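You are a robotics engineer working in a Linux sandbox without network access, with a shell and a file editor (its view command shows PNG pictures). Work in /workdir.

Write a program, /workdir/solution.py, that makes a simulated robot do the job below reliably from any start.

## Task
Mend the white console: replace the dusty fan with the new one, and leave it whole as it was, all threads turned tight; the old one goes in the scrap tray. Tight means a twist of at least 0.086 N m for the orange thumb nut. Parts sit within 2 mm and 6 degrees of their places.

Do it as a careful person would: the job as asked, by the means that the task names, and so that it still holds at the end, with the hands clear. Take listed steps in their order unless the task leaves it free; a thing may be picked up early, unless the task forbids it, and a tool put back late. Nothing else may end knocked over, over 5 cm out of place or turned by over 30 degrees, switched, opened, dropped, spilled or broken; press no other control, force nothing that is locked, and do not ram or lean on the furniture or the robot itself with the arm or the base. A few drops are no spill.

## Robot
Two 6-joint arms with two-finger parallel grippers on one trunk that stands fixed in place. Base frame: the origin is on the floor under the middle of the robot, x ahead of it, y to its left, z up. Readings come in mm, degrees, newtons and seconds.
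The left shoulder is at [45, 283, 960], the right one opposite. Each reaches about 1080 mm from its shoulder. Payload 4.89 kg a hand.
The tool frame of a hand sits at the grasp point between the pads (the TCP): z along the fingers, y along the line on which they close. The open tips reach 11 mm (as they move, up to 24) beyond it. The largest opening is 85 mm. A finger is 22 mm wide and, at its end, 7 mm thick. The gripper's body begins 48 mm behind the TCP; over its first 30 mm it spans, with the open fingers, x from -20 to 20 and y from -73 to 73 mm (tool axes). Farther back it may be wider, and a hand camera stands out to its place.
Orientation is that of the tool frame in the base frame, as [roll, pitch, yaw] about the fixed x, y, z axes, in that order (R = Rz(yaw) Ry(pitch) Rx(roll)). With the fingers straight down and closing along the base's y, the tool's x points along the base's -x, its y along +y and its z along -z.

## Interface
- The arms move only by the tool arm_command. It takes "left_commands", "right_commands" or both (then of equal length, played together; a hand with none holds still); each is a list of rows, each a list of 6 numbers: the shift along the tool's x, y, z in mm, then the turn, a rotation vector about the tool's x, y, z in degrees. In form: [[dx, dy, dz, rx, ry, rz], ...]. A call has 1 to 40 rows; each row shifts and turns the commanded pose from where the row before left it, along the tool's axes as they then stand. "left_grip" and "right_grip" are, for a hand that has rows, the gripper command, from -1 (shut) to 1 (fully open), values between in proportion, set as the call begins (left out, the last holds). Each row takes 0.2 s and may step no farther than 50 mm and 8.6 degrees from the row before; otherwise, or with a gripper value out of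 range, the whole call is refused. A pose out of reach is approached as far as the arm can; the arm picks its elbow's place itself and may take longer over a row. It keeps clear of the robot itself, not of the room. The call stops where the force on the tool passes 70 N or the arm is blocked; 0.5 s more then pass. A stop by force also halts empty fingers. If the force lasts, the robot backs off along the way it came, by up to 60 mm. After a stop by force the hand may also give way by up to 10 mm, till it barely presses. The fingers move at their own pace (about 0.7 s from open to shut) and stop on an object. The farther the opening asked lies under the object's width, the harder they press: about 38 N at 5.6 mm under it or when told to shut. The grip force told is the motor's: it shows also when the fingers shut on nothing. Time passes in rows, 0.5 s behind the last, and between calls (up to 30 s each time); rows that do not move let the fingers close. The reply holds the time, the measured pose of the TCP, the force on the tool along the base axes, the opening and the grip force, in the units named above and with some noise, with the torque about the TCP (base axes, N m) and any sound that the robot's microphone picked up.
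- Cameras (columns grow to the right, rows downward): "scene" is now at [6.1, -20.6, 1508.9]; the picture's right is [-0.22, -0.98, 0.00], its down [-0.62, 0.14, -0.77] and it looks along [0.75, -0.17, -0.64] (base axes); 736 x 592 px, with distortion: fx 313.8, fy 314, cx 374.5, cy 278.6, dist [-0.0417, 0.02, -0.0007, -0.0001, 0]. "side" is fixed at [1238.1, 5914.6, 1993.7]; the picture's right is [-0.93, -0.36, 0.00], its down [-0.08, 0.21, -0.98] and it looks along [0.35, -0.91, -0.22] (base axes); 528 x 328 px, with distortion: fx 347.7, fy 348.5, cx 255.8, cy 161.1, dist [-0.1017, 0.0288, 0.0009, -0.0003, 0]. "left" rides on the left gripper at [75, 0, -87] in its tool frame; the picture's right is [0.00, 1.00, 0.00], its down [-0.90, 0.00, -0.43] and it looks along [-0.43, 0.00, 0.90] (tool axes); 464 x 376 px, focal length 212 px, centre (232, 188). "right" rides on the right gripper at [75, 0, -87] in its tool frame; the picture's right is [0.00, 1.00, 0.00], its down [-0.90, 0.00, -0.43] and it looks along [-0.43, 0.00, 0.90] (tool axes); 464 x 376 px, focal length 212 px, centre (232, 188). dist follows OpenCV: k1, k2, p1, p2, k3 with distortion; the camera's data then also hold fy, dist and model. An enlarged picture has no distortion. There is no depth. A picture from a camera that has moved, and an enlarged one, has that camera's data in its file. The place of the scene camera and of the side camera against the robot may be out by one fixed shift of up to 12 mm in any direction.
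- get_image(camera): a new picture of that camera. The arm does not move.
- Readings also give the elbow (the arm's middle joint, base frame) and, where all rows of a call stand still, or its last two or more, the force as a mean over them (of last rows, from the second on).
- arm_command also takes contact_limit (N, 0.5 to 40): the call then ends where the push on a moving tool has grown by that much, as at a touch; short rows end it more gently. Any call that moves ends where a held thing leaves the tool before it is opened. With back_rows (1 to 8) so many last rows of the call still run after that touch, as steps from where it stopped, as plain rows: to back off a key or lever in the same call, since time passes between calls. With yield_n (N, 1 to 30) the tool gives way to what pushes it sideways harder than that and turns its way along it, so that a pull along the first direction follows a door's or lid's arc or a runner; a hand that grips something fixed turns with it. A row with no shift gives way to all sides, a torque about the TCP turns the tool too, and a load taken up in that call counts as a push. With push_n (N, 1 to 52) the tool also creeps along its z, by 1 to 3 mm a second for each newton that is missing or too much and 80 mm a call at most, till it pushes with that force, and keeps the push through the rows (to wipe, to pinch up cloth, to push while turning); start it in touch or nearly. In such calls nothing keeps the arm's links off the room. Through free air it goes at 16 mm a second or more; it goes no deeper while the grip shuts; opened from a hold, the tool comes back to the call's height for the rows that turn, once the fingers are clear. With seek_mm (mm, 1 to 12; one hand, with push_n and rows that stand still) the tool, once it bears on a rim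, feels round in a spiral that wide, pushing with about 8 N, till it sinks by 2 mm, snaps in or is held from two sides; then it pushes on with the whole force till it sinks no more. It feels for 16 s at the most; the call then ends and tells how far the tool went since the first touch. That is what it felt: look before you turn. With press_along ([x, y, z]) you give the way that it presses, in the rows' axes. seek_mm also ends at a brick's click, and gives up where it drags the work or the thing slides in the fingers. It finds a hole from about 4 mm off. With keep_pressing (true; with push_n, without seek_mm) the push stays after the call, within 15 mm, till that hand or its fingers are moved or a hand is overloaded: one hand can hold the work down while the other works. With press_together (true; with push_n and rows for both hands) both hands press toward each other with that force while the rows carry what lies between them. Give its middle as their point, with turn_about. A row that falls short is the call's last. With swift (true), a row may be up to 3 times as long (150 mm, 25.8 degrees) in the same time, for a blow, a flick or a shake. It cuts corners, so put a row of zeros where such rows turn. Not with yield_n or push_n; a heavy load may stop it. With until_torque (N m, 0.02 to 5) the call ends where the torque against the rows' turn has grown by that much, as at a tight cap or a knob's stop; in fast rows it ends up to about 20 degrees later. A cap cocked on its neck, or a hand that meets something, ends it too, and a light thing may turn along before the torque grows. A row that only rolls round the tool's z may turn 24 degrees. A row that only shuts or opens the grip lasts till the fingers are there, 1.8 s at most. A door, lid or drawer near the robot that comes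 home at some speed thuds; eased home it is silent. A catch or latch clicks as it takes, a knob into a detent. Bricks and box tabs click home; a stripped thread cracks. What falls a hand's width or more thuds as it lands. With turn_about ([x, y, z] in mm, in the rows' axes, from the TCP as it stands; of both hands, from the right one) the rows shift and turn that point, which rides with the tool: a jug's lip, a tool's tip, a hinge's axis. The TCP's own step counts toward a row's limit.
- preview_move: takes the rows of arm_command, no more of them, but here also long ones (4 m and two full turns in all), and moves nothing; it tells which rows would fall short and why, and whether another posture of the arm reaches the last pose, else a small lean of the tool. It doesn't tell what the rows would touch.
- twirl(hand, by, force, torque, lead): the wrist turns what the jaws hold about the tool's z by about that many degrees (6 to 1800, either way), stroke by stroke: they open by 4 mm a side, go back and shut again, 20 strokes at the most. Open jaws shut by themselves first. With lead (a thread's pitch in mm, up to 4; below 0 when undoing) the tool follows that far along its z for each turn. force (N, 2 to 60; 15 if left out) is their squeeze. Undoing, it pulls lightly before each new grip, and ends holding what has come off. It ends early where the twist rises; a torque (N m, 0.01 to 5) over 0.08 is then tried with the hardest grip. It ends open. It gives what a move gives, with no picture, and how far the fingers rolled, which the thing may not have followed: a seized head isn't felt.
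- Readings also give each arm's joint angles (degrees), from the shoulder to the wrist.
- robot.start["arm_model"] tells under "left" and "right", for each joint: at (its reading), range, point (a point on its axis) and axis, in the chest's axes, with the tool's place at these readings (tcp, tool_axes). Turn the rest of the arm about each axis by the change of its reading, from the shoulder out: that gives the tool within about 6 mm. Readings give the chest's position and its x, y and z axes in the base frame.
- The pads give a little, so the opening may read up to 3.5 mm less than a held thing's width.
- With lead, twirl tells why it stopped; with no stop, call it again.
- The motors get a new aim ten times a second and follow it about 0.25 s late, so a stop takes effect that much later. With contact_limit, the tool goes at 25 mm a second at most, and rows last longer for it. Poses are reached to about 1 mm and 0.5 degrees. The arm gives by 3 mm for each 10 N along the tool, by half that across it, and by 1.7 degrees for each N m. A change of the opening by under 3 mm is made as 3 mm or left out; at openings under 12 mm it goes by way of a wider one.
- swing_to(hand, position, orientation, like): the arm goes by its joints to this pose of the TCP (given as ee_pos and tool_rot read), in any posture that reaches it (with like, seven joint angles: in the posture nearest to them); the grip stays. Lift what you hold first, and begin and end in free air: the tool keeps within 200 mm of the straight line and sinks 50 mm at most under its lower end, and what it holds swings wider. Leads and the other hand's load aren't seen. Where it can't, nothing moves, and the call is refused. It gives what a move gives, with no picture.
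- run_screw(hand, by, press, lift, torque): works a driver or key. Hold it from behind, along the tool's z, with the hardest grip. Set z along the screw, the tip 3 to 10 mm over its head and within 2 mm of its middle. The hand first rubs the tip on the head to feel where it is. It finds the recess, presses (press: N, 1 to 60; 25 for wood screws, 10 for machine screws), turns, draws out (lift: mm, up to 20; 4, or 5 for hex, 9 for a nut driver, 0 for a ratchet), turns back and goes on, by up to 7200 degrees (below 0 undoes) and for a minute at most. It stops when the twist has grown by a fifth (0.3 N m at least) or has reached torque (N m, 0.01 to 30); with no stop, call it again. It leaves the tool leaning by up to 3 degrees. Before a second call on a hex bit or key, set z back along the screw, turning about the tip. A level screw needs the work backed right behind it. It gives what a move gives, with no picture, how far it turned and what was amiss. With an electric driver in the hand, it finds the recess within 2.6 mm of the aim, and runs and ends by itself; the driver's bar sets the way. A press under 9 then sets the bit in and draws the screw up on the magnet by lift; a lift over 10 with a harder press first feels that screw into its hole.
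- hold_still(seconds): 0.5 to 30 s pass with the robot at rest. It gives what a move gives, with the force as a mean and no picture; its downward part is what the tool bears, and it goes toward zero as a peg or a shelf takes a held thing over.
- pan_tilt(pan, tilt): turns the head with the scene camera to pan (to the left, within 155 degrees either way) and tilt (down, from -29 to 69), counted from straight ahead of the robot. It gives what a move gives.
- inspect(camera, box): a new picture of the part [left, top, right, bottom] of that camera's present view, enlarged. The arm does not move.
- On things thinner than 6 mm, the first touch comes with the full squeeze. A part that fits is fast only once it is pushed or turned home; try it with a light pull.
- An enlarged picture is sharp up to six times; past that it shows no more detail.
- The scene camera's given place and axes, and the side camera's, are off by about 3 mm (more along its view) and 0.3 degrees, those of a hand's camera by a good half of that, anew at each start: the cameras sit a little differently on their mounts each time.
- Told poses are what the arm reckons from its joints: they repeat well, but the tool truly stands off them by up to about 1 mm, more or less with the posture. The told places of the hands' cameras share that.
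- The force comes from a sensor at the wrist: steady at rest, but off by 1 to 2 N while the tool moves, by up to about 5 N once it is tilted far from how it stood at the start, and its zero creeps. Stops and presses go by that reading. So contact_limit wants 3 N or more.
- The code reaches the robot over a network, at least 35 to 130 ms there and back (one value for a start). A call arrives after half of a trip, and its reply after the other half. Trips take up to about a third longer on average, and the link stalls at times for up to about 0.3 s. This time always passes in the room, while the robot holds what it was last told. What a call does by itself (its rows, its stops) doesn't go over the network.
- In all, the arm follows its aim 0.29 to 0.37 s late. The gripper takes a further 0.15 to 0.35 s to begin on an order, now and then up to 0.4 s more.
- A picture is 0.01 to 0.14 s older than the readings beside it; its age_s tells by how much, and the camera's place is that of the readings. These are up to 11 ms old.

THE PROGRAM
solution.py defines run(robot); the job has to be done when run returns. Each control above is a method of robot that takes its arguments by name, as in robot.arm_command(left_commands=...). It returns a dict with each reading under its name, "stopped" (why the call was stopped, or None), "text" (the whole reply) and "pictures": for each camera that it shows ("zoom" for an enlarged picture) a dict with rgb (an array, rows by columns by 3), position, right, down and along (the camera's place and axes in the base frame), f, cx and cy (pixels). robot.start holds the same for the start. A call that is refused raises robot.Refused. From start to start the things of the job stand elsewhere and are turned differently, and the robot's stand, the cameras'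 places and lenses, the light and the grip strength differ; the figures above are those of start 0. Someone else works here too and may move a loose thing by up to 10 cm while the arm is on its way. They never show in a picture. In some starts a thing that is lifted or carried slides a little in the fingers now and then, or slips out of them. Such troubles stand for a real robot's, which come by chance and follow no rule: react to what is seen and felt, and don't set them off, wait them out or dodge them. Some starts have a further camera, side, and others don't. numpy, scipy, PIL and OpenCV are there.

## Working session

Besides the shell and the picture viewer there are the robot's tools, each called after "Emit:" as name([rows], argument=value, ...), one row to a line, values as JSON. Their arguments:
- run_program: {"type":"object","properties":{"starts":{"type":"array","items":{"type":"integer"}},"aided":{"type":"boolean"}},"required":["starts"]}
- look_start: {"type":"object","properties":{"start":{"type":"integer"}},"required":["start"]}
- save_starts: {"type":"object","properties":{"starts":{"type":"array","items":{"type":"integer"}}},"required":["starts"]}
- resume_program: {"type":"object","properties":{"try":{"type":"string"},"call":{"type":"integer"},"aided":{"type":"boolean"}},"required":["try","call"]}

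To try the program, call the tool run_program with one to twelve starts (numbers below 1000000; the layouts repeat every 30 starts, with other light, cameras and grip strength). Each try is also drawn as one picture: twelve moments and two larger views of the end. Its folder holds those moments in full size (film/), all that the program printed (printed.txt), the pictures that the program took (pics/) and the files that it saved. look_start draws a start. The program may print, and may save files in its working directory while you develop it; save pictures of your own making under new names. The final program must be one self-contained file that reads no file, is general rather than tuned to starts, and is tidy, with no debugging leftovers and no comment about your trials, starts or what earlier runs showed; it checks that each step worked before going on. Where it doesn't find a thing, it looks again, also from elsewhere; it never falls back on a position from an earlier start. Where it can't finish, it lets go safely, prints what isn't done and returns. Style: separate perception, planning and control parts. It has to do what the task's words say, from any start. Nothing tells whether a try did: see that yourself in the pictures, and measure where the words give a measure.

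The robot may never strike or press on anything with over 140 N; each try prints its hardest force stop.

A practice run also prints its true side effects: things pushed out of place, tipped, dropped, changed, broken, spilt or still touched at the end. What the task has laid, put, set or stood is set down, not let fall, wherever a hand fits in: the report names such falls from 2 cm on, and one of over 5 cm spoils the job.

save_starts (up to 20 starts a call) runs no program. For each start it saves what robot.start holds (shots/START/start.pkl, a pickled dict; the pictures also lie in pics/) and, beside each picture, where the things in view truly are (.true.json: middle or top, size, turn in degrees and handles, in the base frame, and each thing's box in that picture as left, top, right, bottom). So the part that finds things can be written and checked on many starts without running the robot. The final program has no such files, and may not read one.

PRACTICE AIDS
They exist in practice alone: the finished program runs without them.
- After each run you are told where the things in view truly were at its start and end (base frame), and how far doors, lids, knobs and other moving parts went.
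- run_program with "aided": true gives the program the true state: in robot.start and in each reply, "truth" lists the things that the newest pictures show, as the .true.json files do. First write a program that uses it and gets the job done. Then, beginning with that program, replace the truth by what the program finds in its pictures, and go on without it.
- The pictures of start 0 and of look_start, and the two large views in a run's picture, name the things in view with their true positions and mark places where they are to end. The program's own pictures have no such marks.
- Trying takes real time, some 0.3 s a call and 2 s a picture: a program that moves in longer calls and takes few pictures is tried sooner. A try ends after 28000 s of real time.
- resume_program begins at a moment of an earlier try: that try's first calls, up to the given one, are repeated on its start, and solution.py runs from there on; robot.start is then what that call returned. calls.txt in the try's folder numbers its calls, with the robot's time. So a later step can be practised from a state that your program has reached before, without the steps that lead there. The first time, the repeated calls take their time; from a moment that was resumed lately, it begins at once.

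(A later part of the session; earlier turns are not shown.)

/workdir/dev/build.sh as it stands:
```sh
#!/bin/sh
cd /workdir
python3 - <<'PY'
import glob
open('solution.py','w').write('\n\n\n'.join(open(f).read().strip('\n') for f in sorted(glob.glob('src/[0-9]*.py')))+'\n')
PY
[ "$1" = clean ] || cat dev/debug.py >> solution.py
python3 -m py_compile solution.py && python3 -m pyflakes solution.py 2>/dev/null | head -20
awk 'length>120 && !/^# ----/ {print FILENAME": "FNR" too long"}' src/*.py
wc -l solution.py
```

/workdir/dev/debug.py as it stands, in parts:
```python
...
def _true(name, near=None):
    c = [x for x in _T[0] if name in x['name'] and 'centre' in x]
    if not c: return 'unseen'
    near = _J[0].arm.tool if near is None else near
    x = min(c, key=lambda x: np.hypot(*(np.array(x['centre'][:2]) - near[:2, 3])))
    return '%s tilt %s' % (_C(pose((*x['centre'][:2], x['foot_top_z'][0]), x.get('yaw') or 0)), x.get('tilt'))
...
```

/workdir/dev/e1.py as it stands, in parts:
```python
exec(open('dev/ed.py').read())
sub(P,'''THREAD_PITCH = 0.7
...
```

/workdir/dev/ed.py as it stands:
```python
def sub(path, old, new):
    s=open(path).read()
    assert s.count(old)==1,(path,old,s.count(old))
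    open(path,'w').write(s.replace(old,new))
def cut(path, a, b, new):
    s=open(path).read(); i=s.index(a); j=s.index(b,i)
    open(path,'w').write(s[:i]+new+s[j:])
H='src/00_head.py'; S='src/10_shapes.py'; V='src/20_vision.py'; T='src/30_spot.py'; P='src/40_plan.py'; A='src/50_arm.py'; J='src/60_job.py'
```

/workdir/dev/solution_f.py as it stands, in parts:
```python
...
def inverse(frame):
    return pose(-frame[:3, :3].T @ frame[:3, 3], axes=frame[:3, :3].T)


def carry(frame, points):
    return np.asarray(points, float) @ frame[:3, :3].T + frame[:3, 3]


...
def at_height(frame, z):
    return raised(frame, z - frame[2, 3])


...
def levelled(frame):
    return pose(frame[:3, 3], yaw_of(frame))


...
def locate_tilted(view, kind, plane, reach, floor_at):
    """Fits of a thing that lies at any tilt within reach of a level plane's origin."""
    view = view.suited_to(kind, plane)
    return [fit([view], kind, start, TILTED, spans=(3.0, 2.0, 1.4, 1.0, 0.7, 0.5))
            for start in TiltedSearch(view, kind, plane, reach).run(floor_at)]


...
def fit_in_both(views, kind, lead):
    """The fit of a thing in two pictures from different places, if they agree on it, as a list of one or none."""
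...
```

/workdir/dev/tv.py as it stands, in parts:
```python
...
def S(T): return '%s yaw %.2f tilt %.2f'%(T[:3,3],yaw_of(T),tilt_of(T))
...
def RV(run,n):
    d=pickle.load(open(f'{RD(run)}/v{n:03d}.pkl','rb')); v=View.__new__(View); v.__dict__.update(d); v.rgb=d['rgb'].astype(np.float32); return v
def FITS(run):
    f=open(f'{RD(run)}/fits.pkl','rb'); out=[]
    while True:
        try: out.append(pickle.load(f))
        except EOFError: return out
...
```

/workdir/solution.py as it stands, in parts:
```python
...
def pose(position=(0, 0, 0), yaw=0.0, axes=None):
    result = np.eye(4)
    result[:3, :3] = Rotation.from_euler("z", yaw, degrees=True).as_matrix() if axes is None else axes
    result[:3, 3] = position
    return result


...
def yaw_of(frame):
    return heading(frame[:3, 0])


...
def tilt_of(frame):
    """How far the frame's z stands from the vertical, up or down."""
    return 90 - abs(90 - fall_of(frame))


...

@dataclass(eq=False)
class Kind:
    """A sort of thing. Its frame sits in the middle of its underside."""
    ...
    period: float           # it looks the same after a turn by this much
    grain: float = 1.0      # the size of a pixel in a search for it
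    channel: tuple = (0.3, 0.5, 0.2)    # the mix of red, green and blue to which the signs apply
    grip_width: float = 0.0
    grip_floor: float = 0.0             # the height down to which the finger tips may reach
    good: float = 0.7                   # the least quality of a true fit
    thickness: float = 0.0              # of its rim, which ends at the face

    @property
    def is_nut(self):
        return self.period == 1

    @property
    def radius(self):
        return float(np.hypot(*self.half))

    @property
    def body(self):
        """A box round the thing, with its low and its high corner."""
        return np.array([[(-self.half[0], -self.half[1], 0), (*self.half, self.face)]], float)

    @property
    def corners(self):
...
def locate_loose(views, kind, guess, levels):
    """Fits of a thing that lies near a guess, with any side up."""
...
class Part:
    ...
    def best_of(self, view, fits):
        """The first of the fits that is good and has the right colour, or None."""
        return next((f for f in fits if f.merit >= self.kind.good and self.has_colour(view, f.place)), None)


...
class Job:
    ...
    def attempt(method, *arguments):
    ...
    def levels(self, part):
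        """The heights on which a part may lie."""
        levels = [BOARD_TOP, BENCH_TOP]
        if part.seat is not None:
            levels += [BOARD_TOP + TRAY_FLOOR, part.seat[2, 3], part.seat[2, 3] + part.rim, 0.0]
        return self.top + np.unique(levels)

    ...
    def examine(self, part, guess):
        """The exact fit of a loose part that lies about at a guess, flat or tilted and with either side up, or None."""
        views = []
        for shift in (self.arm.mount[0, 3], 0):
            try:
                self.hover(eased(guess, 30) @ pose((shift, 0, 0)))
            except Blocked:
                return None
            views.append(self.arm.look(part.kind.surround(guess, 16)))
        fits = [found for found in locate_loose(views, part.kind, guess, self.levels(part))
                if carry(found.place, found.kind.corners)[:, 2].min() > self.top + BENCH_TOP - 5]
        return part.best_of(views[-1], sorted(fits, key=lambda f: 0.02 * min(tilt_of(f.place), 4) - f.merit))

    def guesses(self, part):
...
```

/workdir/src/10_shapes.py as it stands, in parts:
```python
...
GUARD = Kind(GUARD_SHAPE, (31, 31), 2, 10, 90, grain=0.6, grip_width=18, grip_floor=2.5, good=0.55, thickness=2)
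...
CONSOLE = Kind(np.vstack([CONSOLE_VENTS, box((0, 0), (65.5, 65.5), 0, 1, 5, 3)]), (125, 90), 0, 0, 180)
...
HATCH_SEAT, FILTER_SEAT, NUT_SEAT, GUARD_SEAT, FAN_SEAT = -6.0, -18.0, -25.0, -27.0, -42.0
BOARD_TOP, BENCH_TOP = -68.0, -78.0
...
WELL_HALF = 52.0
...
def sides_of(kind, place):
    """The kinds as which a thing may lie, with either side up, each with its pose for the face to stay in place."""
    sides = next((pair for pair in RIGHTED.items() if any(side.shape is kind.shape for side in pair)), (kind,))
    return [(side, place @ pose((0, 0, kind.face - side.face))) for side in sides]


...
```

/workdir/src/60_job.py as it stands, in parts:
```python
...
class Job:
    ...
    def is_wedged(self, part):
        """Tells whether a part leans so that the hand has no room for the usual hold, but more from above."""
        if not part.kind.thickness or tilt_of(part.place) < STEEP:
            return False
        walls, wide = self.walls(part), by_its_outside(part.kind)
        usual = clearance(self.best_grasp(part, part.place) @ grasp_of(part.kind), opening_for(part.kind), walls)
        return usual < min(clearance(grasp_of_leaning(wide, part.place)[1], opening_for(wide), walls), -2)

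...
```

```bash
cd /workdir && cp dev/solution_f.py solution.py && grep -v "^    fit\|TRUE" runs/071_start119/log.txt | cut -c1-210 | awk '/^hoist/{f=1} f||!/^  #/' | head -130
```

```text
STEP 9 call 217
put_in guard t0 #217
take guard t0 #217
find guard t0 #217
examine guard t466 #219
examine guard t475 #223
examine guard t484 #228
examine guard t495 #233
examine guard t511 #241
examine guard t522 #245
examine guard t532 #250
examine guard t541 #255
examine guard t559 #263
examine guard t570 #267
examine guard t579 #272
examine guard t588 #277
examine guard t606 #285
examine guard t614 #289
examine guard t624 #294
examine guard t633 #299
examine guard t652 #307
hoist guard t661 #311
  #312 t668  n8 {} [ -8.18 -96.03  79.64] y95.43 t29.84 j-41 F [0.2, -0.7, 2.3] Tz 0.04 w 85.1 0.0 
  #313 t670  n6 {'t_grip': 0.72} [ -9.33 -19.91  50.33] y89.65 t0.25 j-31 F [0.1, 0.2, 0.0] Tz 0.0 w 73.3 0.0 
  #314 t672  n8 {'_limit': 6} [ -8.92 -19.95  22.03] y90.15 t0.25 j-32 F [0.2, 0.2, 0.4] Tz 0.0 w 73.3 0.0 
  #315 t674  n5 {'_limit': 6} [ -8.64 -19.82  11.13] y90.15 t0.19 j-32 F [0.2, 0.7, 0.1] Tz -0.01 w 73.3 0.1 
  #316 t675  n1 {'t_grip': 0.49} [ -8.57 -19.89  11.23] y90.15 t0.32 j-32 F [0.3, 0.2, 0.0] Tz -0.02 w 63.4 0.0 
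  #317 t677  n1 {'t_grip': -1.0} [ -8.57 -19.75  11.53] y90.25 t0.32 j-32 F [0.0, 0.3, 2.5] Tz 0.01 w 62.1 37.3 
  #318 t678  n4 {'_limit': 6} [ -8.69 -11.11  22.02] y90.15 t0.32 j-32 F [-0.1, 0.3, -0.7] Tz 0.0 w 62.1 37.1 
  #319 t680  n6 {'_limit': 16.0} [ -8.96 -11.09  35.82] y90.15 t0.32 j-32 F [0.6, -0.1, -0.6] Tz -0.01 w 62.1 37.4 
  #320 t682  n3 {} [ -9.56 -10.65 100.22] y90.15 t0.32 j-32 F [0.3, 0.2, -0.7] Tz 0.0 w 62.1 37.4 
set_down  t682 #320
  #321 t686  n15 {} [-129.27   -0.42   54.07] y179.95 t52.17 j-103 F [0.3, -1.1, -0.2] Tz 0.02 w 62.1 36.9 
  #322 t693  n37 {'_limit': 4.0} [-129.22    0.17   20.57] y179.95 t52.17 j-103 F [0.4, -0.7, 0.9] Tz -0.02 w 62.1 37.3 stopped in row 33 touch
  #323 t694  n1 {'t_grip': 0.72} [-129.22    0.17   20.57] y179.95 t52.17 j-103 F [0.1, -0.5, 0.2] Tz -0.01 w 73.0 0.0 
  #324 t695  n2 {} [-129.2     0.21   50.97] y179.95 t52.17 j-103 F [0.4, -0.7, -0.3] Tz -0.03 w 73.0 0.1 
find guard t695 #324
examine guard t695 #324
  #325 t698  n8 {} [-129.06    0.07   50.97] y-7.85 t51.94 j81 F [0.3, -0.9, 0.1] Tz 0.0 w 73.0 0.0 
  #326 t700  n9 {'t_grip': 1.0} [-18.47  -0.09  49.81] y-0.25 t0.27 j60 F [0.2, 0.3, -0.3] Tz 0.0 w 85.1 0.0 
  #327 view 40 zoom
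  #328 t702  n4 {'t_grip': 1.0} [-94.84   0.12  50.25] y-0.25 t0.40 j65 F [0.2, -0.2, -0.1] Tz -0.01 w 85.1 0.1 
  #329 view 41 zoom
close_on guard t702 #329
  #330 t707  n3 {'t_grip': 0.55} [-95.33   0.76  50.15] y0.25 t0.40 j64 F [0.4, -0.1, -0.1] Tz 0.0 w 66.6 0.0 
  #331 t709  n4 {'_limit': 6} [-96.61   0.32  34.85] y-0.25 t0.17 j65 F [0.2, 0.2, 0.1] Tz 0.01 w 66.6 0.0 
  #332 t710  n3 {} [-95.48   0.6   35.05] y-0.35 t0.17 j65 F [0.4, 0.0, 0.0] Tz -0.01 w 66.6 0.0 
  #333 t712  n5 {'_limit': 6} [-95.77   1.29  23.55] y-0.25 t0.17 j65 F [0.1, 0.0, 0.1] Tz 0.0 w 66.6 0.0 
  #334 t713  n1 {'t_grip': 0.33} [-95.77   1.29  23.55] y-0.25 t0.40 j65 F [0.4, 0.0, 0.0] Tz 0.01 w 56.3 0.1 
  #335 t716  n1 {'t_grip': -1.0} [-95.84   1.5   24.35] y-0.25 t0.28 j65 F [-0.2, -0.2, 2.7] Tz -0.01 w 55.7 38.1 
    held [   0.17    0.     -0.97    0.      0.   -180.  ]
  #336 t717  n6 {'_limit': 16.0} [-95.9    1.59  36.85] y-0.25 t0.31 j65 F [0.0, -0.1, -0.6] Tz -0.01 w 55.7 37.1 
  #337 t718  n2 {} [-95.82   1.54  50.35] y-0.25 t0.31 j65 F [0.1, 0.4, -0.8] Tz 0.0 w 55.7 37.4 
turn_over guard t718 #337
present guard t718 #337
  #338 t721  n8 {} [-95.9    1.61  49.95] y-172.05 t0.05 j-123 F [0.0, -0.1, -0.5] Tz -0.01 w 55.7 37.5 
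  #339 t723  n5 {} [-159.59  -29.12  102.32] y-171.59 t25.04 j-130 F [1.0, -0.4, 0.1] Tz 0.05 w 55.7 37.6 
measure_held  t723 #339
  #340 view 42 zoom
    held [ 0.53 -0.4  -0.73  0.09 -0.51  0.08]
  #341 t725 LEFT n5 {} [-798.7   262.32  331.95] y109.05 t0.22 [ -52.  -15.    0.  102.   87.   90. -168.] F [-0.6, -0.4, 0.0] FR [1.0, -0.6, -0.2] w 85.1 0.1 
  #342 t728 LEFT n13 {'t_grip': -0.48} [-449.71  -72.08  332.03] y98.55 t0.05 [  19.  -10.    0.   98.   88.   90. -107.] F [-0.4, 0.2, -0.2] FR [0.9, -0.3, 0.1] w 22.4 0.2 
  #343 t731 LEFT n9 {} [-234.42  -39.08  122.77] y98.45 t64.46 [ 19.  32.   0. 126. 222.  74. -98.] F [-0.5, 2.4, 0.1] FR [0.9, -0.5, 0.1] w 22.4 0.0 
  #344 t733 LEFT n9 {'_limit': 6} [-203.09  -34.87  106.65] y99.05 t64.46 [ 20.  37.   0. 120. 221.  76. -97.] F [-0.5, 2.0, 0.0] FR [0.8, -0.3, 0.1] w 22.4 0.1 
  #345 t735 LEFT n1 {'t_grip': -0.92} [-203.09  -34.87  106.55] y99.05 t64.46 [ 20.  37.   0. 120. 221.  76. -97.] F [-0.5, 2.1, 0.5] FR [0.7, -0.6, 0.1] w 2.9 0.0 
  #346 t736 LEFT n1 {'t_grip': -1.0} [-203.09  -34.87  106.45] y98.95 t64.46 [ 20.  37.   0. 120. 221.  76. -97.] F [-0.6, 2.1, 0.2] FR [1.1, -0.5, 1.0] w 1.9 31.6 
  #347 t738  n1 {'t_grip': 0.48} [-159.52  -28.91  102.62] y-171.49 t25.14 j-130 F [0.6, -0.5, 0.3] Tz 0.0 w 63.4 0.1 
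  #348 t739  n3 {} [-130.62  -24.23  165.9 ] y-171.49 t25.04 j-131 F [0.7, -0.1, 0.3] Tz 0.03 w 63.4 0.1 
  #349 t741 LEFT n8 {} [-202.95  -34.87  106.65] y-81.25 t64.56 [ 20.  37.   0. 120. 221.  76.  83.] F [0.4, 2.0, -0.3] FR [0.3, 0.0, 0.4] w 1.9 31.0 
take_back guard t741 #349
  #350 t742  n2 {'t_grip': 1.0} [-125.1   -23.39  175.9 ] y-171.49 t25.14 j-132 F [0.4, -0.5, 0.1] Tz 0.02 w 85.1 0.0 
  #351 view 43 zoom
  #352 t744  n4 {'t_grip': -0.32} [-150.44  -24.93  131.61] y-170.39 t25.74 j-132 F [1.0, -0.3, 0.5] Tz 0.02 w 29.1 0.1 
  #353 t746  n3 {'_limit': 6} [-150.16  -24.66  123.61] y-170.39 t25.84 j-132 F [0.8, 0.1, 0.8] Tz 0.06 w 29.1 0.1 
  #354 t748  n5 {'_limit': 6} [-155.9   -24.88  112.51] y-170.39 t25.74 j-131 F [0.7, -0.1, 0.6] Tz 0.05 w 29.1 0.0 
  #355 t749  n1 {'t_grip': -0.54} [-155.55  -25.65  112.42] y-170.89 t25.74 j-131 F [0.8, 0.0, 0.5] Tz 0.06 w 19.2 0.1 
  #356 t750  n1 {'t_grip': -1.0} [-155.55  -25.8   112.52] y-170.89 t25.74 j-131 F [0.2, -0.7, 0.6] Tz 0.06 w 17.9 37.6 
  #357 t752 LEFT n1 {'t_grip': -0.53} [-203.09  -34.59  106.55] y-81.25 t64.56 [ 20.  37.   0. 120. 221.  76.  83.] F [0.4, 1.8, -0.1] FR [0.8, -0.1, 0.6] w 19.8 0.1 
  #358 t753 LEFT n2 {} [-234.35  -40.28  121.58] y-81.25 t64.56 [ 19.  33.   0. 126. 222.  75.  82.] F [-0.1, 1.6, -0.2] FR [0.9, 0.1, 0.4] w 19.8 0.2 
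  #359 t755 LEFT n9 {} [-450.21  -73.57  333.73] y-81.25 t0.28 [ 19. -10.   0.  98.  88.  90.  73.] F [-1.2, 0.0, -0.2] FR [0.5, 0.0, 0.5] w 19.8 0.0 
  #360 t759 LEFT n13 {} [-799.4   262.89  331.65] y-135.05 t0.13 [-52. -15.   0. 102.  87.  90. -52.] F [-0.5, 0.0, -0.2] FR [0.4, -0.3, 0.6] w 19.8 0.1 
  #361 t761  n6 {} [-167.11  -27.62   50.32] y-170.25 t0.27 j-121 F [0.3, 0.2, -0.1] Tz 0.0 w 17.9 38.5 
lower_over_seat guard t761 #361
  #362 t763  n8 {} [-167.18  -27.41   49.82] y0.15 t0.18 j69 F [0.1, 0.4, -0.3] Tz 0.01 w 17.9 38.0 
  #363 t765  n6 {} [ 0.34 -0.14 50.1 ] y-0.15 t0.21 j58 F [0.1, 0.4, -0.1] Tz -0.01 w 17.9 38.0 
  #364 view 44
measure_held  t765 #364
  #365 view 45 zoom
    held [-0.29 -0.39  0.69 -0.01  1.35  6.25]
  #366 t767  n2 {} [-0.94  0.29 18.  ] y-6.33 t1.39 j65 F [0.5, 0.2, 0.2] Tz 0.01 w 17.9 37.9 
  #367 t768  n3 {} [-0.45 -0.07 18.2 ] y-6.23 t1.39 j65 F [0.3, 0.3, -0.2] Tz 0.02 w 17.9 37.8 
  #368 t770  n3 {} [-0.31  0.22 18.1 ] y-6.23 t1.49 j65 F [0.1, 0.3, -0.2] Tz 0.01 w 17.9 37.5 
  #369 t772  n10 {'_limit': 4.0} [-0.67  0.12  0.3 ] y-6.23 t1.49 j65 F [0.3, -0.4, 1.1] Tz -0.01 w 17.9 38.0 stopped in row 10 touch
  #370 t774  n3 {'_limit': 10.0} [-0.6   0.05  0.2 ] y-6.23 t1.49 j65 F [0.5, -0.2, 0.8] Tz -0.01 w 17.9 37.9 stopped in row 3 touch
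  #371 t775  n1 {'t_grip': -0.39} [-0.6   0.05  0.2 ] y-6.23 t1.49 j65 F [0.4, 0.2, -0.3] Tz 0.01 w 26.2 0.0 
  #372 t776  n3 {} [-0.51  0.33 49.7 ] y-6.23 t1.49 j65 F [0.3, 0.1, -0.5] Tz 0.0 w 26.2 0.0 
  #373 t778  n3 {'t_grip': 1.0} [-0.51  0.33 50.3 ] y-0.14 t0.12 j58 F [0.0, 0.1, -0.5] Tz 0.02 w 85.1 0.0 
  #374 view 46
  #375 view 47 zoom
let_go  t778 #375
  #376 t780  n1 {'t_grip': 1.0} [-0.64  0.43 50.27] y-0.14 t0.14 j58 F [0.2, 0.2, -0.5] Tz 0.01 w 85.1 0.0 
  #377 t781  n5 {} [  0.04   1.09 200.07] y-0.14 t0.14 j58 F [0.4, 0.2, -0.5] Tz 0.01 w 85.1 0.0 
```

View /workdir/runs/071_start119/film.png

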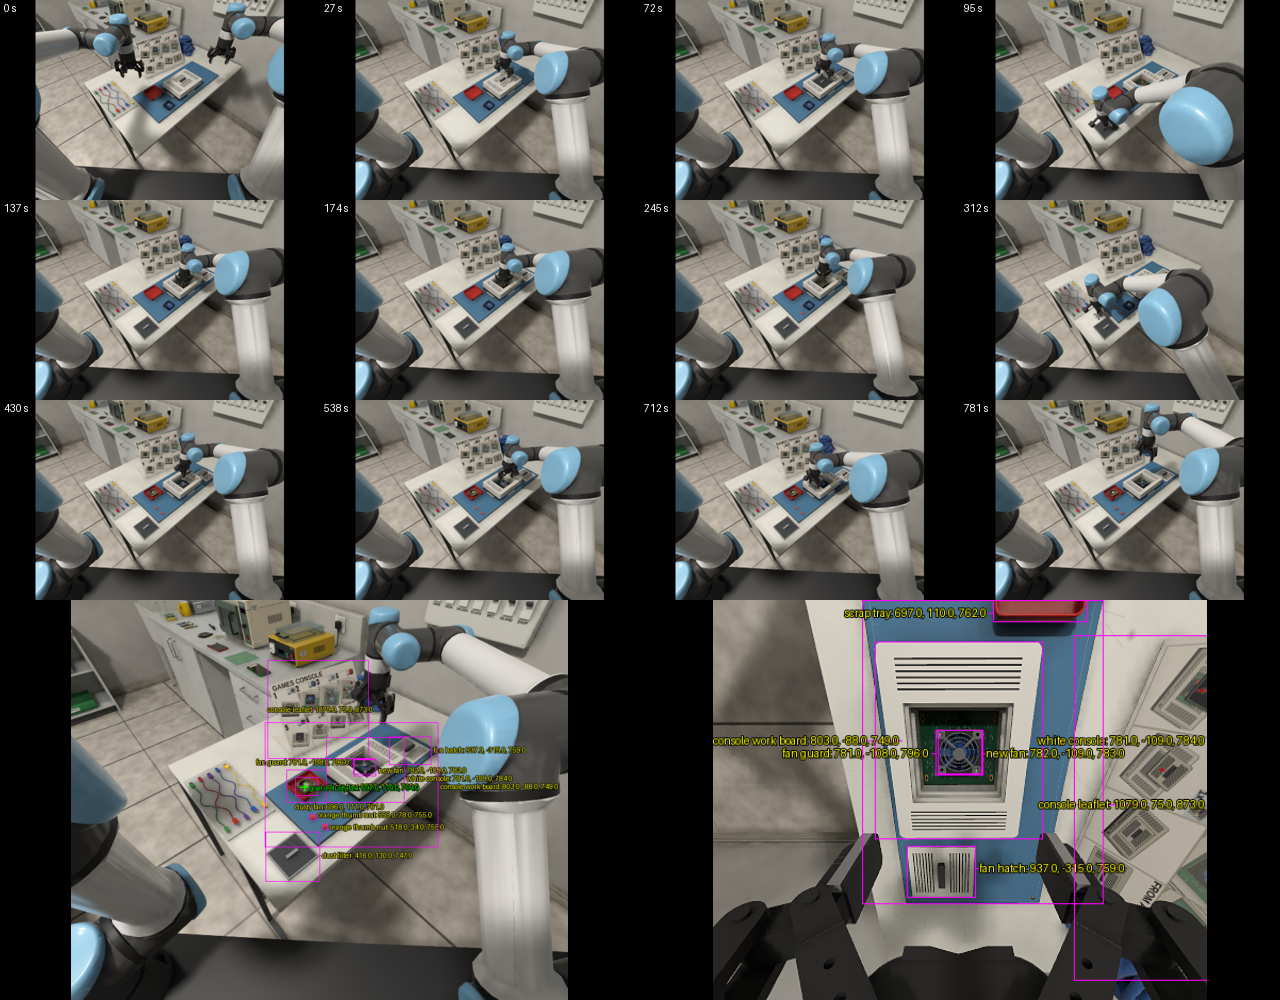

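```bash
cd /workdir && grep -v "TRUE" runs/071_start119/log.txt | cut -c1-170 | sed -n 1,75p; grep "TRUE fan guard" runs/071_start119/log.txt | head -3
```

```text
STEP 9 call 217
put_in guard t0 #217
take guard t0 #217
find guard t0 #217
  #218 t466  n3 {'t_grip': 1.0} [ -9.13 -19.9  159.63] y-0.05 t0.28 j58 F [0.2, 0.4, -0.2] Tz -0.01 w 85.1 0.1 
  #219 view 1
    fit v1 GUARD [-16.56 -33.04   1.36] y0.14 t4.40 vs guess [ 29.63 -13.52  79.31  -4.13   1.27   0.19] q [0.49, 0.42, 0.42, 0.42] seen 1.00 1.7s
examine guard t466 #219
  #220 t473  n5 {'t_grip': 1.0} [ 58.66 -33.24  50.02] y0.05 t0.15 j53 F [0.3, 0.7, 0.0] Tz 0.02 w 85.1 0.0 
  #221 view 2 zoom
  #222 t475  n4 {'t_grip': 1.0} [-16.51 -33.68  49.85] y0.45 t0.51 j58 F [0.7, 0.1, -0.2] Tz -0.01 w 85.1 0.1 
  #223 view 3 zoom
    fit v2 UPTURNED_GUARD [-12.65 -32.47  -4.  ] y3.51 t9.33 vs guess [ 4.09  1.14 12.95  0.91 -9.32  3.4 ] q [0.3, 0.3, 0.28, 0.27] seen 1.00 0.7s
    fit v3 UPTURNED_GUARD [-29.96 -31.69   1.31] y-0.11 t3.48 vs guess [-13.22   1.96  18.26  -3.19   1.17  -0.22] q [0.33, 0.32, 0.3, 0.29] seen 1.00 0.7s
    fit v2 GUARD [ -7.82 -32.96   0.64] y2.15 t4.49 vs guess [ 8.74  0.06  0.59 -4.19 -1.43  1.95] q [0.34, 0.34, 0.29, 0.28] seen 1.00 0.7s
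    fit v3 GUARD [-30.48 -33.25   0.  ] y0.10 t7.82 vs guess [-13.92  -0.17  -0.06   2.15  -7.57   0.09] q [0.32, 0.31, 0.31, 0.3] seen 1.00 0.7s
examine guard t475 #223
  #224 t481  n8 {} [-16.44 -33.61  49.75] y179.95 t0.11 j-122 F [0.4, 0.3, -0.1] Tz 0.01 w 85.1 0.0 
  #225 t483  n4 {'t_grip': 1.0} [-91.74 -32.77  50.39] y-179.65 t0.10 j-117 F [0.2, 0.0, -0.3] Tz 0.0 w 85.1 0.0 
  #226 view 4 zoom
  #227 t484  n4 {'t_grip': 1.0} [-15.87 -33.33  49.75] y179.85 t0.53 j-122 F [-0.2, 0.4, -0.5] Tz 0.02 w 85.1 0.1 
  #228 view 5 zoom
    fit v4 UPTURNED_GUARD [-14.02 -31.    -5.63] y-175.96 t5.64 vs guess [-2.73 -2.62 11.32 -5.59 -1.16  3.85] q [0.31, 0.31, 0.3, 0.3] seen 1.00 0.7s
    fit v5 UPTURNED_GUARD [ -2.62 -33.    -9.38] y-175.38 t11.31 vs guess [-14.12  -0.59   7.58   8.25  -7.63   5.03] q [0.3, 0.3, 0.29, 0.28] seen 0.99 0.7s
    fit v4 GUARD [-12.16 -33.68  -0.29] y179.97 t0.27 vs guess [-4.4   0.65 -0.34  0.01 -0.23 -0.17] q [0.32, 0.31, 0.31, 0.31] seen 1.00 0.6s
    fit v5 GUARD [ -5.77 -35.85  -0.57] y-177.91 t16.88 vs guess [-10.79   2.83  -0.62   8.58 -14.46   3.02] q [0.32, 0.32, 0.31, 0.3] seen 1.00 0.6s
examine guard t484 #228
  #229 t491  n11 {} [-16.16 -33.33  49.85] y-61.85 t0.44 j120 F [0.2, 0.2, -0.1] Tz 0.0 w 85.1 0.1 
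  #230 t493  n6 {'t_grip': 1.0} [  37.91 -129.45   80.26] y-61.99 t30.02 j105 F [0.5, -0.4, 2.2] Tz 0.07 w 85.1 0.2 
  #231 view 6 zoom
  #232 t495  n4 {'t_grip': 1.0} [ -0.78 -51.85  80.17] y-61.99 t29.92 j114 F [0.6, -1.1, 2.3] Tz 0.08 w 85.1 0.0 
  #233 view 7 zoom
    fit v6 UPTURNED_GUARD [-12.13 -15.29   2.67] y-48.03 t3.93 vs guess [ 4.62  1.46  2.65 -3.82  0.6   9.46] q [0.26, 0.26, 0.25, 0.25] seen 1.00 0.6s
    fit v7 UPTURNED_GUARD [-7.61 -0.53 18.52] y-68.97 t47.10 vs guess [-5.39 13.18 18.52  1.12 47.2  -9.23] q [0.3, 0.3, 0.3, 0.3] seen 1.00 0.6s
    fit v6 GUARD [-16.2  -20.7    7.38] y-38.19 t69.20 vs guess [ 9.06 -4.37 -4.56  7.59  9.    6.31] q [0.26, 0.25, 0.24, 0.24] seen 1.00 0.5s
    fit v7 GUARD [-18.96 -17.52  18.59] y-44.71 t60.31 vs guess [-2.67 -4.61 -2.17 12.07 -1.54  8.25] q [0.32, 0.31, 0.31, 0.3] seen 1.00 0.5s
examine guard t495 #233
  #234 t501  n8 {} [ -0.49 -52.28  80.17] y122.61 t29.85 j-70 F [0.5, -0.9, 2.6] Tz 0.09 w 85.1 0.0 
  #235 t502  n4 {'t_grip': 1.0} [-39.25  25.96  79.58] y118.11 t30.02 j-59 F [0.9, -0.9, 2.5] Tz 0.1 w 85.1 0.1 
  #236 view 8 zoom
  #237 t504  n4 {'t_grip': 1.0} [ -0.21 -52.14  80.07] y118.11 t30.02 j-66 F [1.1, -0.2, 2.3] Tz 0.09 w 85.1 0.1 
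  #238 view 9 zoom
    fit v8 UPTURNED_GUARD [-19.16 -19.28   1.48] y107.15 t69.31 vs guess [ -4.2    6.61   1.45   0.29 -69.41  -6.82] q [0.3, 0.29, 0.27, 0.26] seen 1.00 0.6s
    fit v9 UPTURNED_GUARD [-17.13 -19.2    5.6 ] y140.87 t64.31 vs guess [ -5.23   4.87   5.56 -13.37 -62.98   2.65] q [0.27, 0.25, 0.24, 0.24] seen 1.00 0.6s
    fit v8 GUARD [-17.91 -23.36  16.65] y112.27 t60.16 vs guess [-1.85  6.21  1.82 10.18 -1.22 -5.23] q [0.28, 0.28, 0.27, 0.26] seen 1.00 0.5s
    fit v9 GUARD [ -0.45 -14.13  14.6 ] y113.87 t69.62 vs guess [ -4.43 -13.25  -1.21   3.86 -10.82  -4.48] q [0.23, 0.23, 0.22, 0.21] seen 1.00 0.5s
  #239 t510  n5 {} [ -0.42 -52.06  80.17] y5.43 t29.97 j48 F [0.8, -0.9, 2.5] Tz 0.08 w 85.1 0.0 
  #240 t511  n6 {'t_grip': 1.0} [ 81.45 -19.79 160.09] y0.25 t0.19 j52 F [0.3, 0.3, -0.4] Tz -0.01 w 85.1 0.0 
  #241 view 10
    fit v10 GUARD [ -5.84 -37.23 -80.79] y-8.63 t2.15 vs guess [-49.81 -17.56  -2.84   1.91  -1.15  -8.61] q [0.5, 0.44, 0.43, 0.43] seen 1.00 1.7s
examine guard t511 #241
  #242 t520  n12 {'t_grip': 1.0} [ 5.11 37.75 50.05] y81.15 t0.23 j-22 F [0.2, -0.2, -0.1] Tz 0.01 w 85.1 0.0 
  #243 view 11 zoom
  #244 t522  n4 {'t_grip': 1.0} [ -5.7  -37.03  50.15] y81.65 t0.28 j-24 F [0.4, -0.1, -0.4] Tz 0.0 w 85.1 0.0 
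  #245 view 12 zoom
    fit v11 UPTURNED_GUARD [ -7.1  -35.26 -88.17] y76.39 t2.64 vs guess [  1.48   1.69 -10.22  -2.62  -0.51  -5.03] q [0.3, 0.29, 0.29, 0.29] seen 1.00 0.7s
    fit v12 UPTURNED_GUARD [ -9.59 -21.33 -80.64] y85.23 t1.22 vs guess [14.88  6.22 -2.67  0.93  0.67  3.82] q [0.22, 0.19, 0.17, 0.17] seen 0.92 0.7s
    fit v11 GUARD [-10.09 -35.43 -69.08] y80.45 t5.56 vs guess [ 1.12  4.48  8.86 -3.68  4.1  -0.83] q [0.29, 0.28, 0.28, 0.27] seen 1.00 0.8s
    fit v12 GUARD [-13.39 -23.11 -82.6 ] y70.68 t12.89 vs guess [12.83  9.58 -4.63 -8.32  9.79 -9.97] q [0.19, 0.19, 0.19, 0.18] seen 1.00 0.7s
examine guard t522 #245
  #246 t529  n8 {} [ -5.21 -36.82  49.95] y-98.95 t0.18 j156 F [0.5, 0.4, 0.3] Tz 0.0 w 85.1 0.1 
  #247 t530  n4 {'t_grip': 1.0} [ -16.86 -111.6    50.86] y-98.45 t0.08 j153 F [0.9, 0.2, -0.1] Tz 0.0 w 85.1 0.0 
  #248 view 13 zoom
  #249 t532  n4 {'t_grip': 1.0} [ -5.98 -36.46  49.35] y-98.35 t0.22 j156 F [0.4, -0.1, -0.2] Tz 0.01 w 85.1 0.0 
  #250 view 14 zoom
    fit v13 UPTURNED_GUARD [ -3.71 -29.08 -86.8 ] y-95.58 t16.32 vs guess [-8.11  0.75 -8.84 -2.53 16.2   3.3 ] q [0.31, 0.3, 0.29, 0.28] seen 1.00 0.5s
    fit v14 UPTURNED_GUARD [-19.13 -37.19 -89.65] y-92.38 t2.02 vs guess [  2.22 -13.28 -11.71   1.33   1.63   6.2 ] q [0.3, 0.29, 0.28, 0.27] seen 1.00 0.6s
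    fit v13 GUARD [ -3.69 -31.32 -79.18] y-95.65 t15.75 vs guess [-6.16  1.24 -1.23 -2.95 15.55  3.28] q [0.31, 0.29, 0.28, 0.28] seen 1.00 0.6s
    fit v14 GUARD [-13.97 -41.23 -82.  ] y-93.98 t12.98 vs guess [ 5.17 -7.44 -4.07 -3.55 12.56  4.93] q [0.32, 0.3, 0.28, 0.28] seen 1.00 0.7s
examine guard t532 #250
  #251 t538  n8 {} [ -5.84 -36.32  49.45] y76.35 t0.24 j-19 F [0.0, 0.1, 0.1] Tz 0.01 w 85.1 0.2 
  #252 t540  n4 {'t_grip': 1.0} [ 2.83 33.52 49.15] y76.55 t0.35 j-17 F [0.0, 0.0, -0.4] Tz 0.0 w 85.1 0.0 
  #253 view 15 zoom
  #254 t541  n4 {'t_grip': 1.0} [-14.19 -38.28  50.16] y76.45 t0.52 j-19 F [0.3, 0.1, 0.2] Tz 0.0 w 85.1 0.0 
  #255 view 16 zoom
      TRUE fan guard [ -8.99 -32.92 -50.75] y-0.15 t0.08 tilt 128 {}
      TRUE fan guard [ -8.97 -24.42 -39.76] y-0.15 t0.08 tilt 128 {}
      TRUE fan guard [ -8.96 -24.4  -25.76] y-0.15 t0.08 tilt 128 {}
```

```bash
cd /workdir && cat > dev/t20.py <<'E'
exec(open('dev/tv.py').read())
from multiprocessing import Pool
run='071_start119'
con=RV(run,1).console; top=con[2,3]
lv=top+np.array([-78,-68,-64,-27,-17,0.])
def floor_at(place):
    u, v = np.abs(carry(inverse(con), place[:3, 3])[:2])
    if max(u, v) < WELL_HALF: return top + FAN_SEAT, top
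    if u < CONSOLE.half[0] and v < CONSOLE.half[1]: return top + FILTER_SEAT, top
    return top + BENCH_TOP, top + BOARD_TOP + 8
F=FITS(run)
ns=sorted({f[0] for f in F if f[1]=='UPTURNED_GUARD'}); pairs=list(zip(ns[::2],ns[1::2]))
def job(pair):
    vs=[RV(run,n) for n in pair]; g=[f for f in F if f[0]==pair[0] and f[1]=='GUARD'][0][2][-7]
    t=time.process_time(); out=[]
    plane=at_height(levelled(g),top-30)
    fits=[f for v in vs for side,_ in sides_of(GUARD,g) for f in locate_tilted(v,side,plane,28,floor_at)[:8]]
    fits.sort(key=lambda f:-f.merit)
    both=sorted([b for f in fits[:6] for side,there in sides_of(f.kind,f.place) for b in fit_in_both(vs,side,there)],key=lambda f:-f.merit)
    d=lambda f:'%d %s n%s %.2f'%(f.kind.face,(inverse(con)@f.place)[:3,3],(inverse(con)@f.place)[:3,2],f.merit)
    return '%s guess %s | %s | both %s  %.1fs'%(pair,S(inverse(con)@g),d(fits[0]),both and d(both[0]),time.process_time()-t)
with Pool(min(os.cpu_count(),8)) as p:
    for r in p.imap(job,pairs): print(r,flush=True)
E
nproc; time timeout 250 python3 dev/t20.py
```

```text
2
(2, 3) guess [-16.56 -33.04   1.36] yaw 0.14 tilt 4.40 | 10 [ -9.39 -29.08 -26.11] n[-0.01 -0.78  0.62] 0.59 | both 10 [ -9.23 -28.72 -26.27] n[-0.   -0.79  0.62] 0.62  4.8s
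(4, 5) guess [-16.56 -33.04   1.36] yaw -179.86 tilt 4.40 | 10 [ -9.25 -28.51 -26.25] n[ 0.   -0.79  0.61] 0.66 | both 10 [ -9.25 -28.57 -26.36] n[ 0.   -0.79  0.61] 0.65  4.9s
(6, 7) guess [-13.36 -18.56  17.84] yaw -57.57 tilt 58.97 | 10 [ -9.6  -28.   -25.59] n[-0.   -0.79  0.61] 0.61 | both 10 [ -9.59 -28.   -25.61] n[-0.   -0.79  0.61] 0.62  4.4s
(8, 9) guess [-13.36 -18.56  17.84] yaw 122.43 tilt 58.97 | 10 [ -0.55 -32.65  -2.22] n[-0.15  0.75  0.65] 0.34 | both 10 [ -8.39 -22.48 -19.  ] n[-0.16  0.37  0.92] 0.23  4.8s
(11, 12) guess [ -5.84 -37.23 -80.79] yaw 81.41 tilt 2.15 | 10 [ -9.03 -28.95 -25.89] n[ 0.   -0.79  0.61] 0.71 | both 10 [ -9.29 -29.08 -25.49] n[ 0.   -0.79  0.61] 0.65  4.5s
(13, 14) guess [ -5.84 -37.23 -80.79] yaw -98.59 tilt 2.15 | 10 [ -9.43 -28.41 -25.84] n[ 0.   -0.79  0.61] 0.71 | both 10 [ -9.21 -28.35 -26.24] n[ 0.   -0.79  0.62] 0.61  4.5s
(15, 16) guess [-14.41 -38.86  -1.71] yaw 76.48 tilt 1.53 | 10 [ -9.06 -28.92 -25.75] n[-0.   -0.79  0.61] 0.62 | both 10 [ -9.29 -28.85 -26.  ] n[ 0.   -0.79  0.62] 0.60  4.6s
(17, 18) guess [-14.41 -38.86  -1.71] yaw -103.52 tilt 1.53 | 10 [ -9.45 -28.27 -26.01] n[-0.   -0.79  0.61] 0.63 | both 10 [ -9.21 -28.53 -26.25] n[-0.   -0.79  0.62] 0.59  5.0s
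(20, 21) guess [-49.8  -32.57  34.87] yaw -82.78 tilt 54.29 | 10 [ -9.87 -28.01 -23.58] n[ 0.03 -0.77  0.63] 0.47 | both 10 [ -9.7  -28.04 -24.21] n[ 0.02 -0.78  0.62] 0.46  4.8s
(22, 23) guess [-49.8  -32.57  34.87] yaw 97.22 tilt 54.29 | 10 [-78.98  -2.52  21.29] n[-0.75 -0.22  0.62] 0.27 | both 10 [-55.97 -19.91  23.38] n[-0.83 -0.2   0.53] 0.12  4.7s
(24, 25) guess [ 10.36 -20.23 -77.6 ] yaw -11.01 tilt 7.86 | 2 [ -9.32 -35.19 -20.35] n[ 0.   -0.79  0.61] 0.61 | both 10 [ -9.31 -28.67 -26.2 ] n[ 0.   -0.79  0.62] 0.70  4.9s
(26, 27) guess [ 10.36 -20.23 -77.6 ] yaw 168.99 tilt 7.86 | 2 [ -8.34 -34.08 -17.52] n[ 0.05 -0.84  0.54] 0.43 | both 2 [ -9.77 -34.53 -21.86] n[-0.04 -0.76  0.64] 0.47  5.0s
(29, 30) guess [  5.68 -20.58 -76.92] yaw -6.18 tilt 4.92 | 10 [-16.47 -25.99 -11.56] n[ 0.11 -0.84  0.53] 0.46 | both 2 [-11.18 -33.18 -12.38] n[-0.01 -0.84  0.54] 0.41  4.8s
(31, 32) guess [  5.68 -20.58 -76.92] yaw 173.82 tilt 4.92 | 2 [ -8.74 -34.55 -15.96] n[ 0.05 -0.86  0.52] 0.40 | both 10 [ -7.73 -28.11 -25.48] n[-0.06 -0.81  0.58] 0.42  4.7s
(33, 34) guess [ -4.44  -6.1  -18.74] yaw 2.75 tilt 5.07 | 10 [ -9.19 -28.84 -26.25] n[-0.   -0.79  0.62] 0.59 | both 10 [ -9.41 -28.65 -26.  ] n[ 0.   -0.79  0.62] 0.66  4.7s
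(35, 36) guess [ -4.44  -6.1  -18.74] yaw -177.25 tilt 5.07 | 2 [ -8.93 -34.75 -20.88] n[-0.   -0.79  0.62] 0.57 | both 10 [ -9.13 -28.9  -26.09] n[ 0.   -0.79  0.62] 0.64  4.7s
(38, 39) guess [ -1.9  -35.09 -26.86] yaw -71.61 tilt 49.28 | 10 [ -9.58 -28.27 -25.98] n[ 0.   -0.79  0.61] 0.74 | both 10 [ -9.57 -28.26 -25.99] n[ 0.   -0.79  0.61] 0.64  4.3s
(40, 41) guess [-94.29   0.13  12.41] yaw -0.07 tilt 0.08 | 10 [-95.75   0.43   0.42] n[0. 0. 1.] 0.71 | both 10 [-95.69   0.65   0.24] n[-0.  0.  1.] 0.67  4.5smultiprocessing.pool.RemoteTraceback: 
"""
Traceback (most recent call last):
  File "/workdir/dev/t20.py", line 14, in job
    vs=[RV(run,n) for n in pair]; g=[f for f in F if f[0]==pair[0] and f[1]=='GUARD'][0][2][-7]
                                    ~~~~~~~~~~~~~~~~~~~~~~~~~~~~~~~~~~~~~~~~~~~~~~~~~^^^
IndexError: list index out of range
"""

The above exception was the direct cause of the following exception:

Traceback (most recent call last):
  File "/workdir/dev/t20.py", line 23, in <module>
    for r in p.imap(job,pairs): print(r,flush=True)
             ~~~~~~^^^^^^^^^^^
IndexError: list index out of range

real	0m44.050s
user	1m25.067s
sys	0m0.457s
```

```bash
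cd /workdir && cat > dev/e2.py <<'E'
exec(open('dev/ed.py').read())
sub(S,'''    @property
    def radius(self):''','''    @property
    def tumbles(self):
        """Whether it may land with either side up, or come to lean in a gap."""
        return self.thickness > 0

    @property
    def radius(self):''')
sub(T,'''@dataclass(eq=False)
class Part:''','''def locate_leaning(views, kind, plane, floor_at):
    """Fits of a thing that lies near a level plane's origin, at any tilt and with either side up."""
    leads = [found for view in views for side, _ in sides_of(kind, plane)
             for found in locate_tilted(view, side, plane, 28, floor_at)[:8]]
    return [found for lead in sorted(leads, key=lambda f: -f.merit)[:6]
            for side, place in sides_of(lead.kind, lead.place) for found in fit_in_both(views, side, place)]


@dataclass(eq=False)
class Part:''')
sub(J,'''        fits = [found for found in locate_loose(views, part.kind, guess, self.levels(part))
                if carry(found.place, found.kind.corners)[:, 2].min() > self.top + BENCH_TOP - 5]
        return part.best_of(views[-1], sorted(fits, key=lambda f: 0.02 * min(tilt_of(f.place), 4) - f.merit))
''','''        found = self.likeliest(part, views[-1], locate_loose(views, part.kind, guess, self.levels(part)))
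        if found is None and part.kind.tumbles:
            plane = at_height(levelled(guess), self.top - 30)
            found = self.likeliest(part, views[-1], locate_leaning(views, part.kind, plane, self.floor_at))
        return found

    def likeliest(self, part, view, fits):
        """The best of the fits that lie above the bench's top, with a preference for flat ones, or None."""
        fits = [f for f in fits if carry(f.place, f.kind.corners)[:, 2].min() > self.top + BENCH_TOP - 5]
        return part.best_of(view, sorted(fits, key=lambda f: 0.02 * min(tilt_of(f.place), 4) - f.merit))
''')
sub(J,'''        if not part.kind.thickness or tilt_of''','''        if not part.kind.tumbles or tilt_of''')
E
python3 dev/e2.py && cat > dev/ex/shoulder.py <<'E'

def _EXPERIMENT(job):
    job.attempt(job.find_console); job.attempt(job.survey)
    job.spots[job.hatch] = pose((311, 291, job.top + BENCH_TOP), yaw_of(job.console))
    job.attempt(job.take_out, job.hatch)
    print('laid', _true('fan hatch'))
    job.hatch.place = pose((384, 321, job.top + BENCH_TOP), yaw_of(job.console))
    job.attempt(job.put_in, job.hatch)
    print('in', _true('fan hatch'))
E
dev/build.sh && cat dev/ex/shoulder.py >> solution.py
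```

```text
2055 solution.py
```

Emit:
run_program(starts=[115], aided=true)

```text
start 115: the program ran to its end; ended at 148 s after 112 calls; force stops 0; side effects: gc hatch is still touched; picture: runs/072_start115/film.png
truly, at the start (base frame, mm): new fan middle [473.0, 152.0, 757.0], turned -66.0 degrees; fan hatch middle [711.0, 32.0, 821.0], turned -45.0 degrees; scrap top [626.0, 251.0, 754.0], turned -45.0 degrees; white console middle [711.0, 32.0, 784.0], turned -45.0 degrees; scrap tray middle [626.0, 251.0, 762.0], turned -45.0 degrees; yellow small plug middle [534.0, 394.0, 749.0], turned 135.0 degrees; blue flat plug middle [512.0, 426.0, 749.0], turned 135.0 degrees; purple small plug middle [478.0, 445.0, 749.0], turned 135.0 degrees; red flat plug middle [457.0, 478.0, 749.0], turned 135.0 degrees; console work board middle [732.0, 53.0, 749.0], turned -45.0 degrees; green small plug middle [423.0, 498.0, 749.0], turned 135.0 degrees; yellow lead middle [633.0, 494.0, 747.0]
truly, at the end (base frame, mm): new fan middle [473.0, 152.0, 757.0], turned -66.0 degrees; dust filter middle [711.0, 32.0, 807.0], turned -45.0 degrees; fan hatch middle [324.0, 289.0, 798.0], turned -45.0 degrees; scrap top [626.0, 251.0, 754.0], turned -45.0 degrees; purple small plug middle [478.0, 445.0, 749.0], turned 135.0 degrees; green small plug middle [423.0, 498.0, 749.0], turned 135.0 degrees; red flat plug middle [457.0, 478.0, 749.0], turned 135.0 degrees; blue flat plug middle [512.0, 426.0, 749.0], turned 135.0 degrees; yellow small plug middle [534.0, 394.0, 749.0], turned 135.0 degrees; scrap tray middle [626.0, 251.0, 762.0], turned -45.0 degrees; purple lead middle [578.0, 545.0, 747.0]; lead mat middle [582.0, 549.0, 742.0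], turned -45.0 degrees; green lead middle [523.0, 598.0, 747.0]; yellow lead middle [633.0, 494.0, 747.0]; red lead middle [559.0, 580.0, 747.0]; blue lead middle [614.0, 527.0, 747.0]
Setback: the arm did not get to where it was sent.
Setback: the arm did not get to where it was sent.
Setback: the arm did not get to where it was sent.
Setback: the arm did not get to where it was sent.
Setback: the arm did not get to where it was sent.
Setback: the arm did not get to where it was sent.
Setback: the arm did not get to where it was sent.
Stopped: the arm did not get to where it was sent. Not done: experiment.
Setback: the arm did not get to where it was sent.
Setback: the arm did not get to where it was sent.
Setback: the arm did not get to where it was sent.
Setback: the arm did not get to where it was sent.
Setback: the arm did not get to where it was sent.
Setback: the arm did not get to where it was sent.
Setback: the arm did not get to where it was sent.
The hand is not clear: the arm did not get to where it was sent.
time 147.9 calls 112 views 21
```

```bash
cd /workdir && cp dev/solution_f.py solution.py; grep -v "TRUE\|^    fit" runs/072_start115/log.txt | cut -c1-330 | awk '/^lay_aside/{f=1} f' | head -24
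```

```text
lay_aside  t54 #29
  #30 t57  n12 {} [-425.83  -76.22   50.35] y0.13 t0.40 j102 F [0.0, -0.2, -0.6] Tz 0.0 w 14.1 42.0 
measure_held  t57 #30
  #31 view 8 zoom
    held [-0.11 -0.12  0.29 -0.13 -0.2   0.11]
set_down  t57 #31
  #32 t59  n4 {} [-454.23  -92.11    3.35] y0.13 t0.36 j104 F [0.0, -0.2, -0.5] Tz 0.01 w 14.1 41.4  right hand out of reach, approached as far as the arm can: row 3 (row 3: the arm would meet the other arm; short by 24.0 mm and 0.0 degrees)
  #33 t60  n2 {} [-454.08  -91.97    3.45] y0.13 t0.36 j104 F [-0.2, 0.0, -0.5] Tz 0.02 w 14.1 41.6  right hand out of reach, approached as far as the arm can: row 1 (row 1: the arm would meet the other arm; short by 25.0 mm and 0.0 degrees)
  #34 t61  n3 {} [-454.08  -91.97    3.45] y0.13 t0.36 j104 F [-0.3, -0.2, -0.4] Tz 0.01 w 14.1 41.7 
!! set_down Blocked the arm did not get to where it was sent
!! lay_aside Blocked the arm did not get to where it was sent
!! take_out Blocked the arm did not get to where it was sent
take_out hatch t61 #34
take hatch t61 #34
lay_aside  t61 #34
  #35 t62  n3 {} [-425.83  -73.82   49.35] y0.13 t0.27 j102 F [-0.3, -0.1, -0.8] Tz -0.01 w 14.1 41.6 
  #36 t64  n3 {} [-426.05  -73.6    50.25] y-0.37 t0.36 j102 F [-0.2, 0.2, -0.6] Tz 0.0 w 14.1 42.5 
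measure_held  t64 #36
  #37 view 9 zoom
    held [-0.12 -0.11  0.3  -0.13 -0.19  0.06]
set_down  t64 #37
  #38 t66  n4 {} [-454.08  -93.1     2.85] y0.13 t0.37 j104 F [0.0, -0.1, -0.1] Tz 0.01 w 14.1 41.7  right hand out of reach, approached as far as the arm can: row 3 (row 3: the arm would meet the other arm; short by 24.0 mm and 0.0 degrees)
  #39 t67  n2 {} [-454.08  -93.1     2.75] y0.13 t0.40 j104 F [-0.1, -0.4, -0.1] Tz 0.01 w 14.1 41.9  right hand out of reach, approached as far as the arm can: row 1 (row 1: the arm would meet the other arm; short by 24.0 mm and 0.0 degrees)
  #40 t68  n3 {} [-454.08  -93.1     2.75] y0.13 t0.40 j104 F [0.0, -0.4, -0.1] Tz 0.01 w 14.1 42.3 
```

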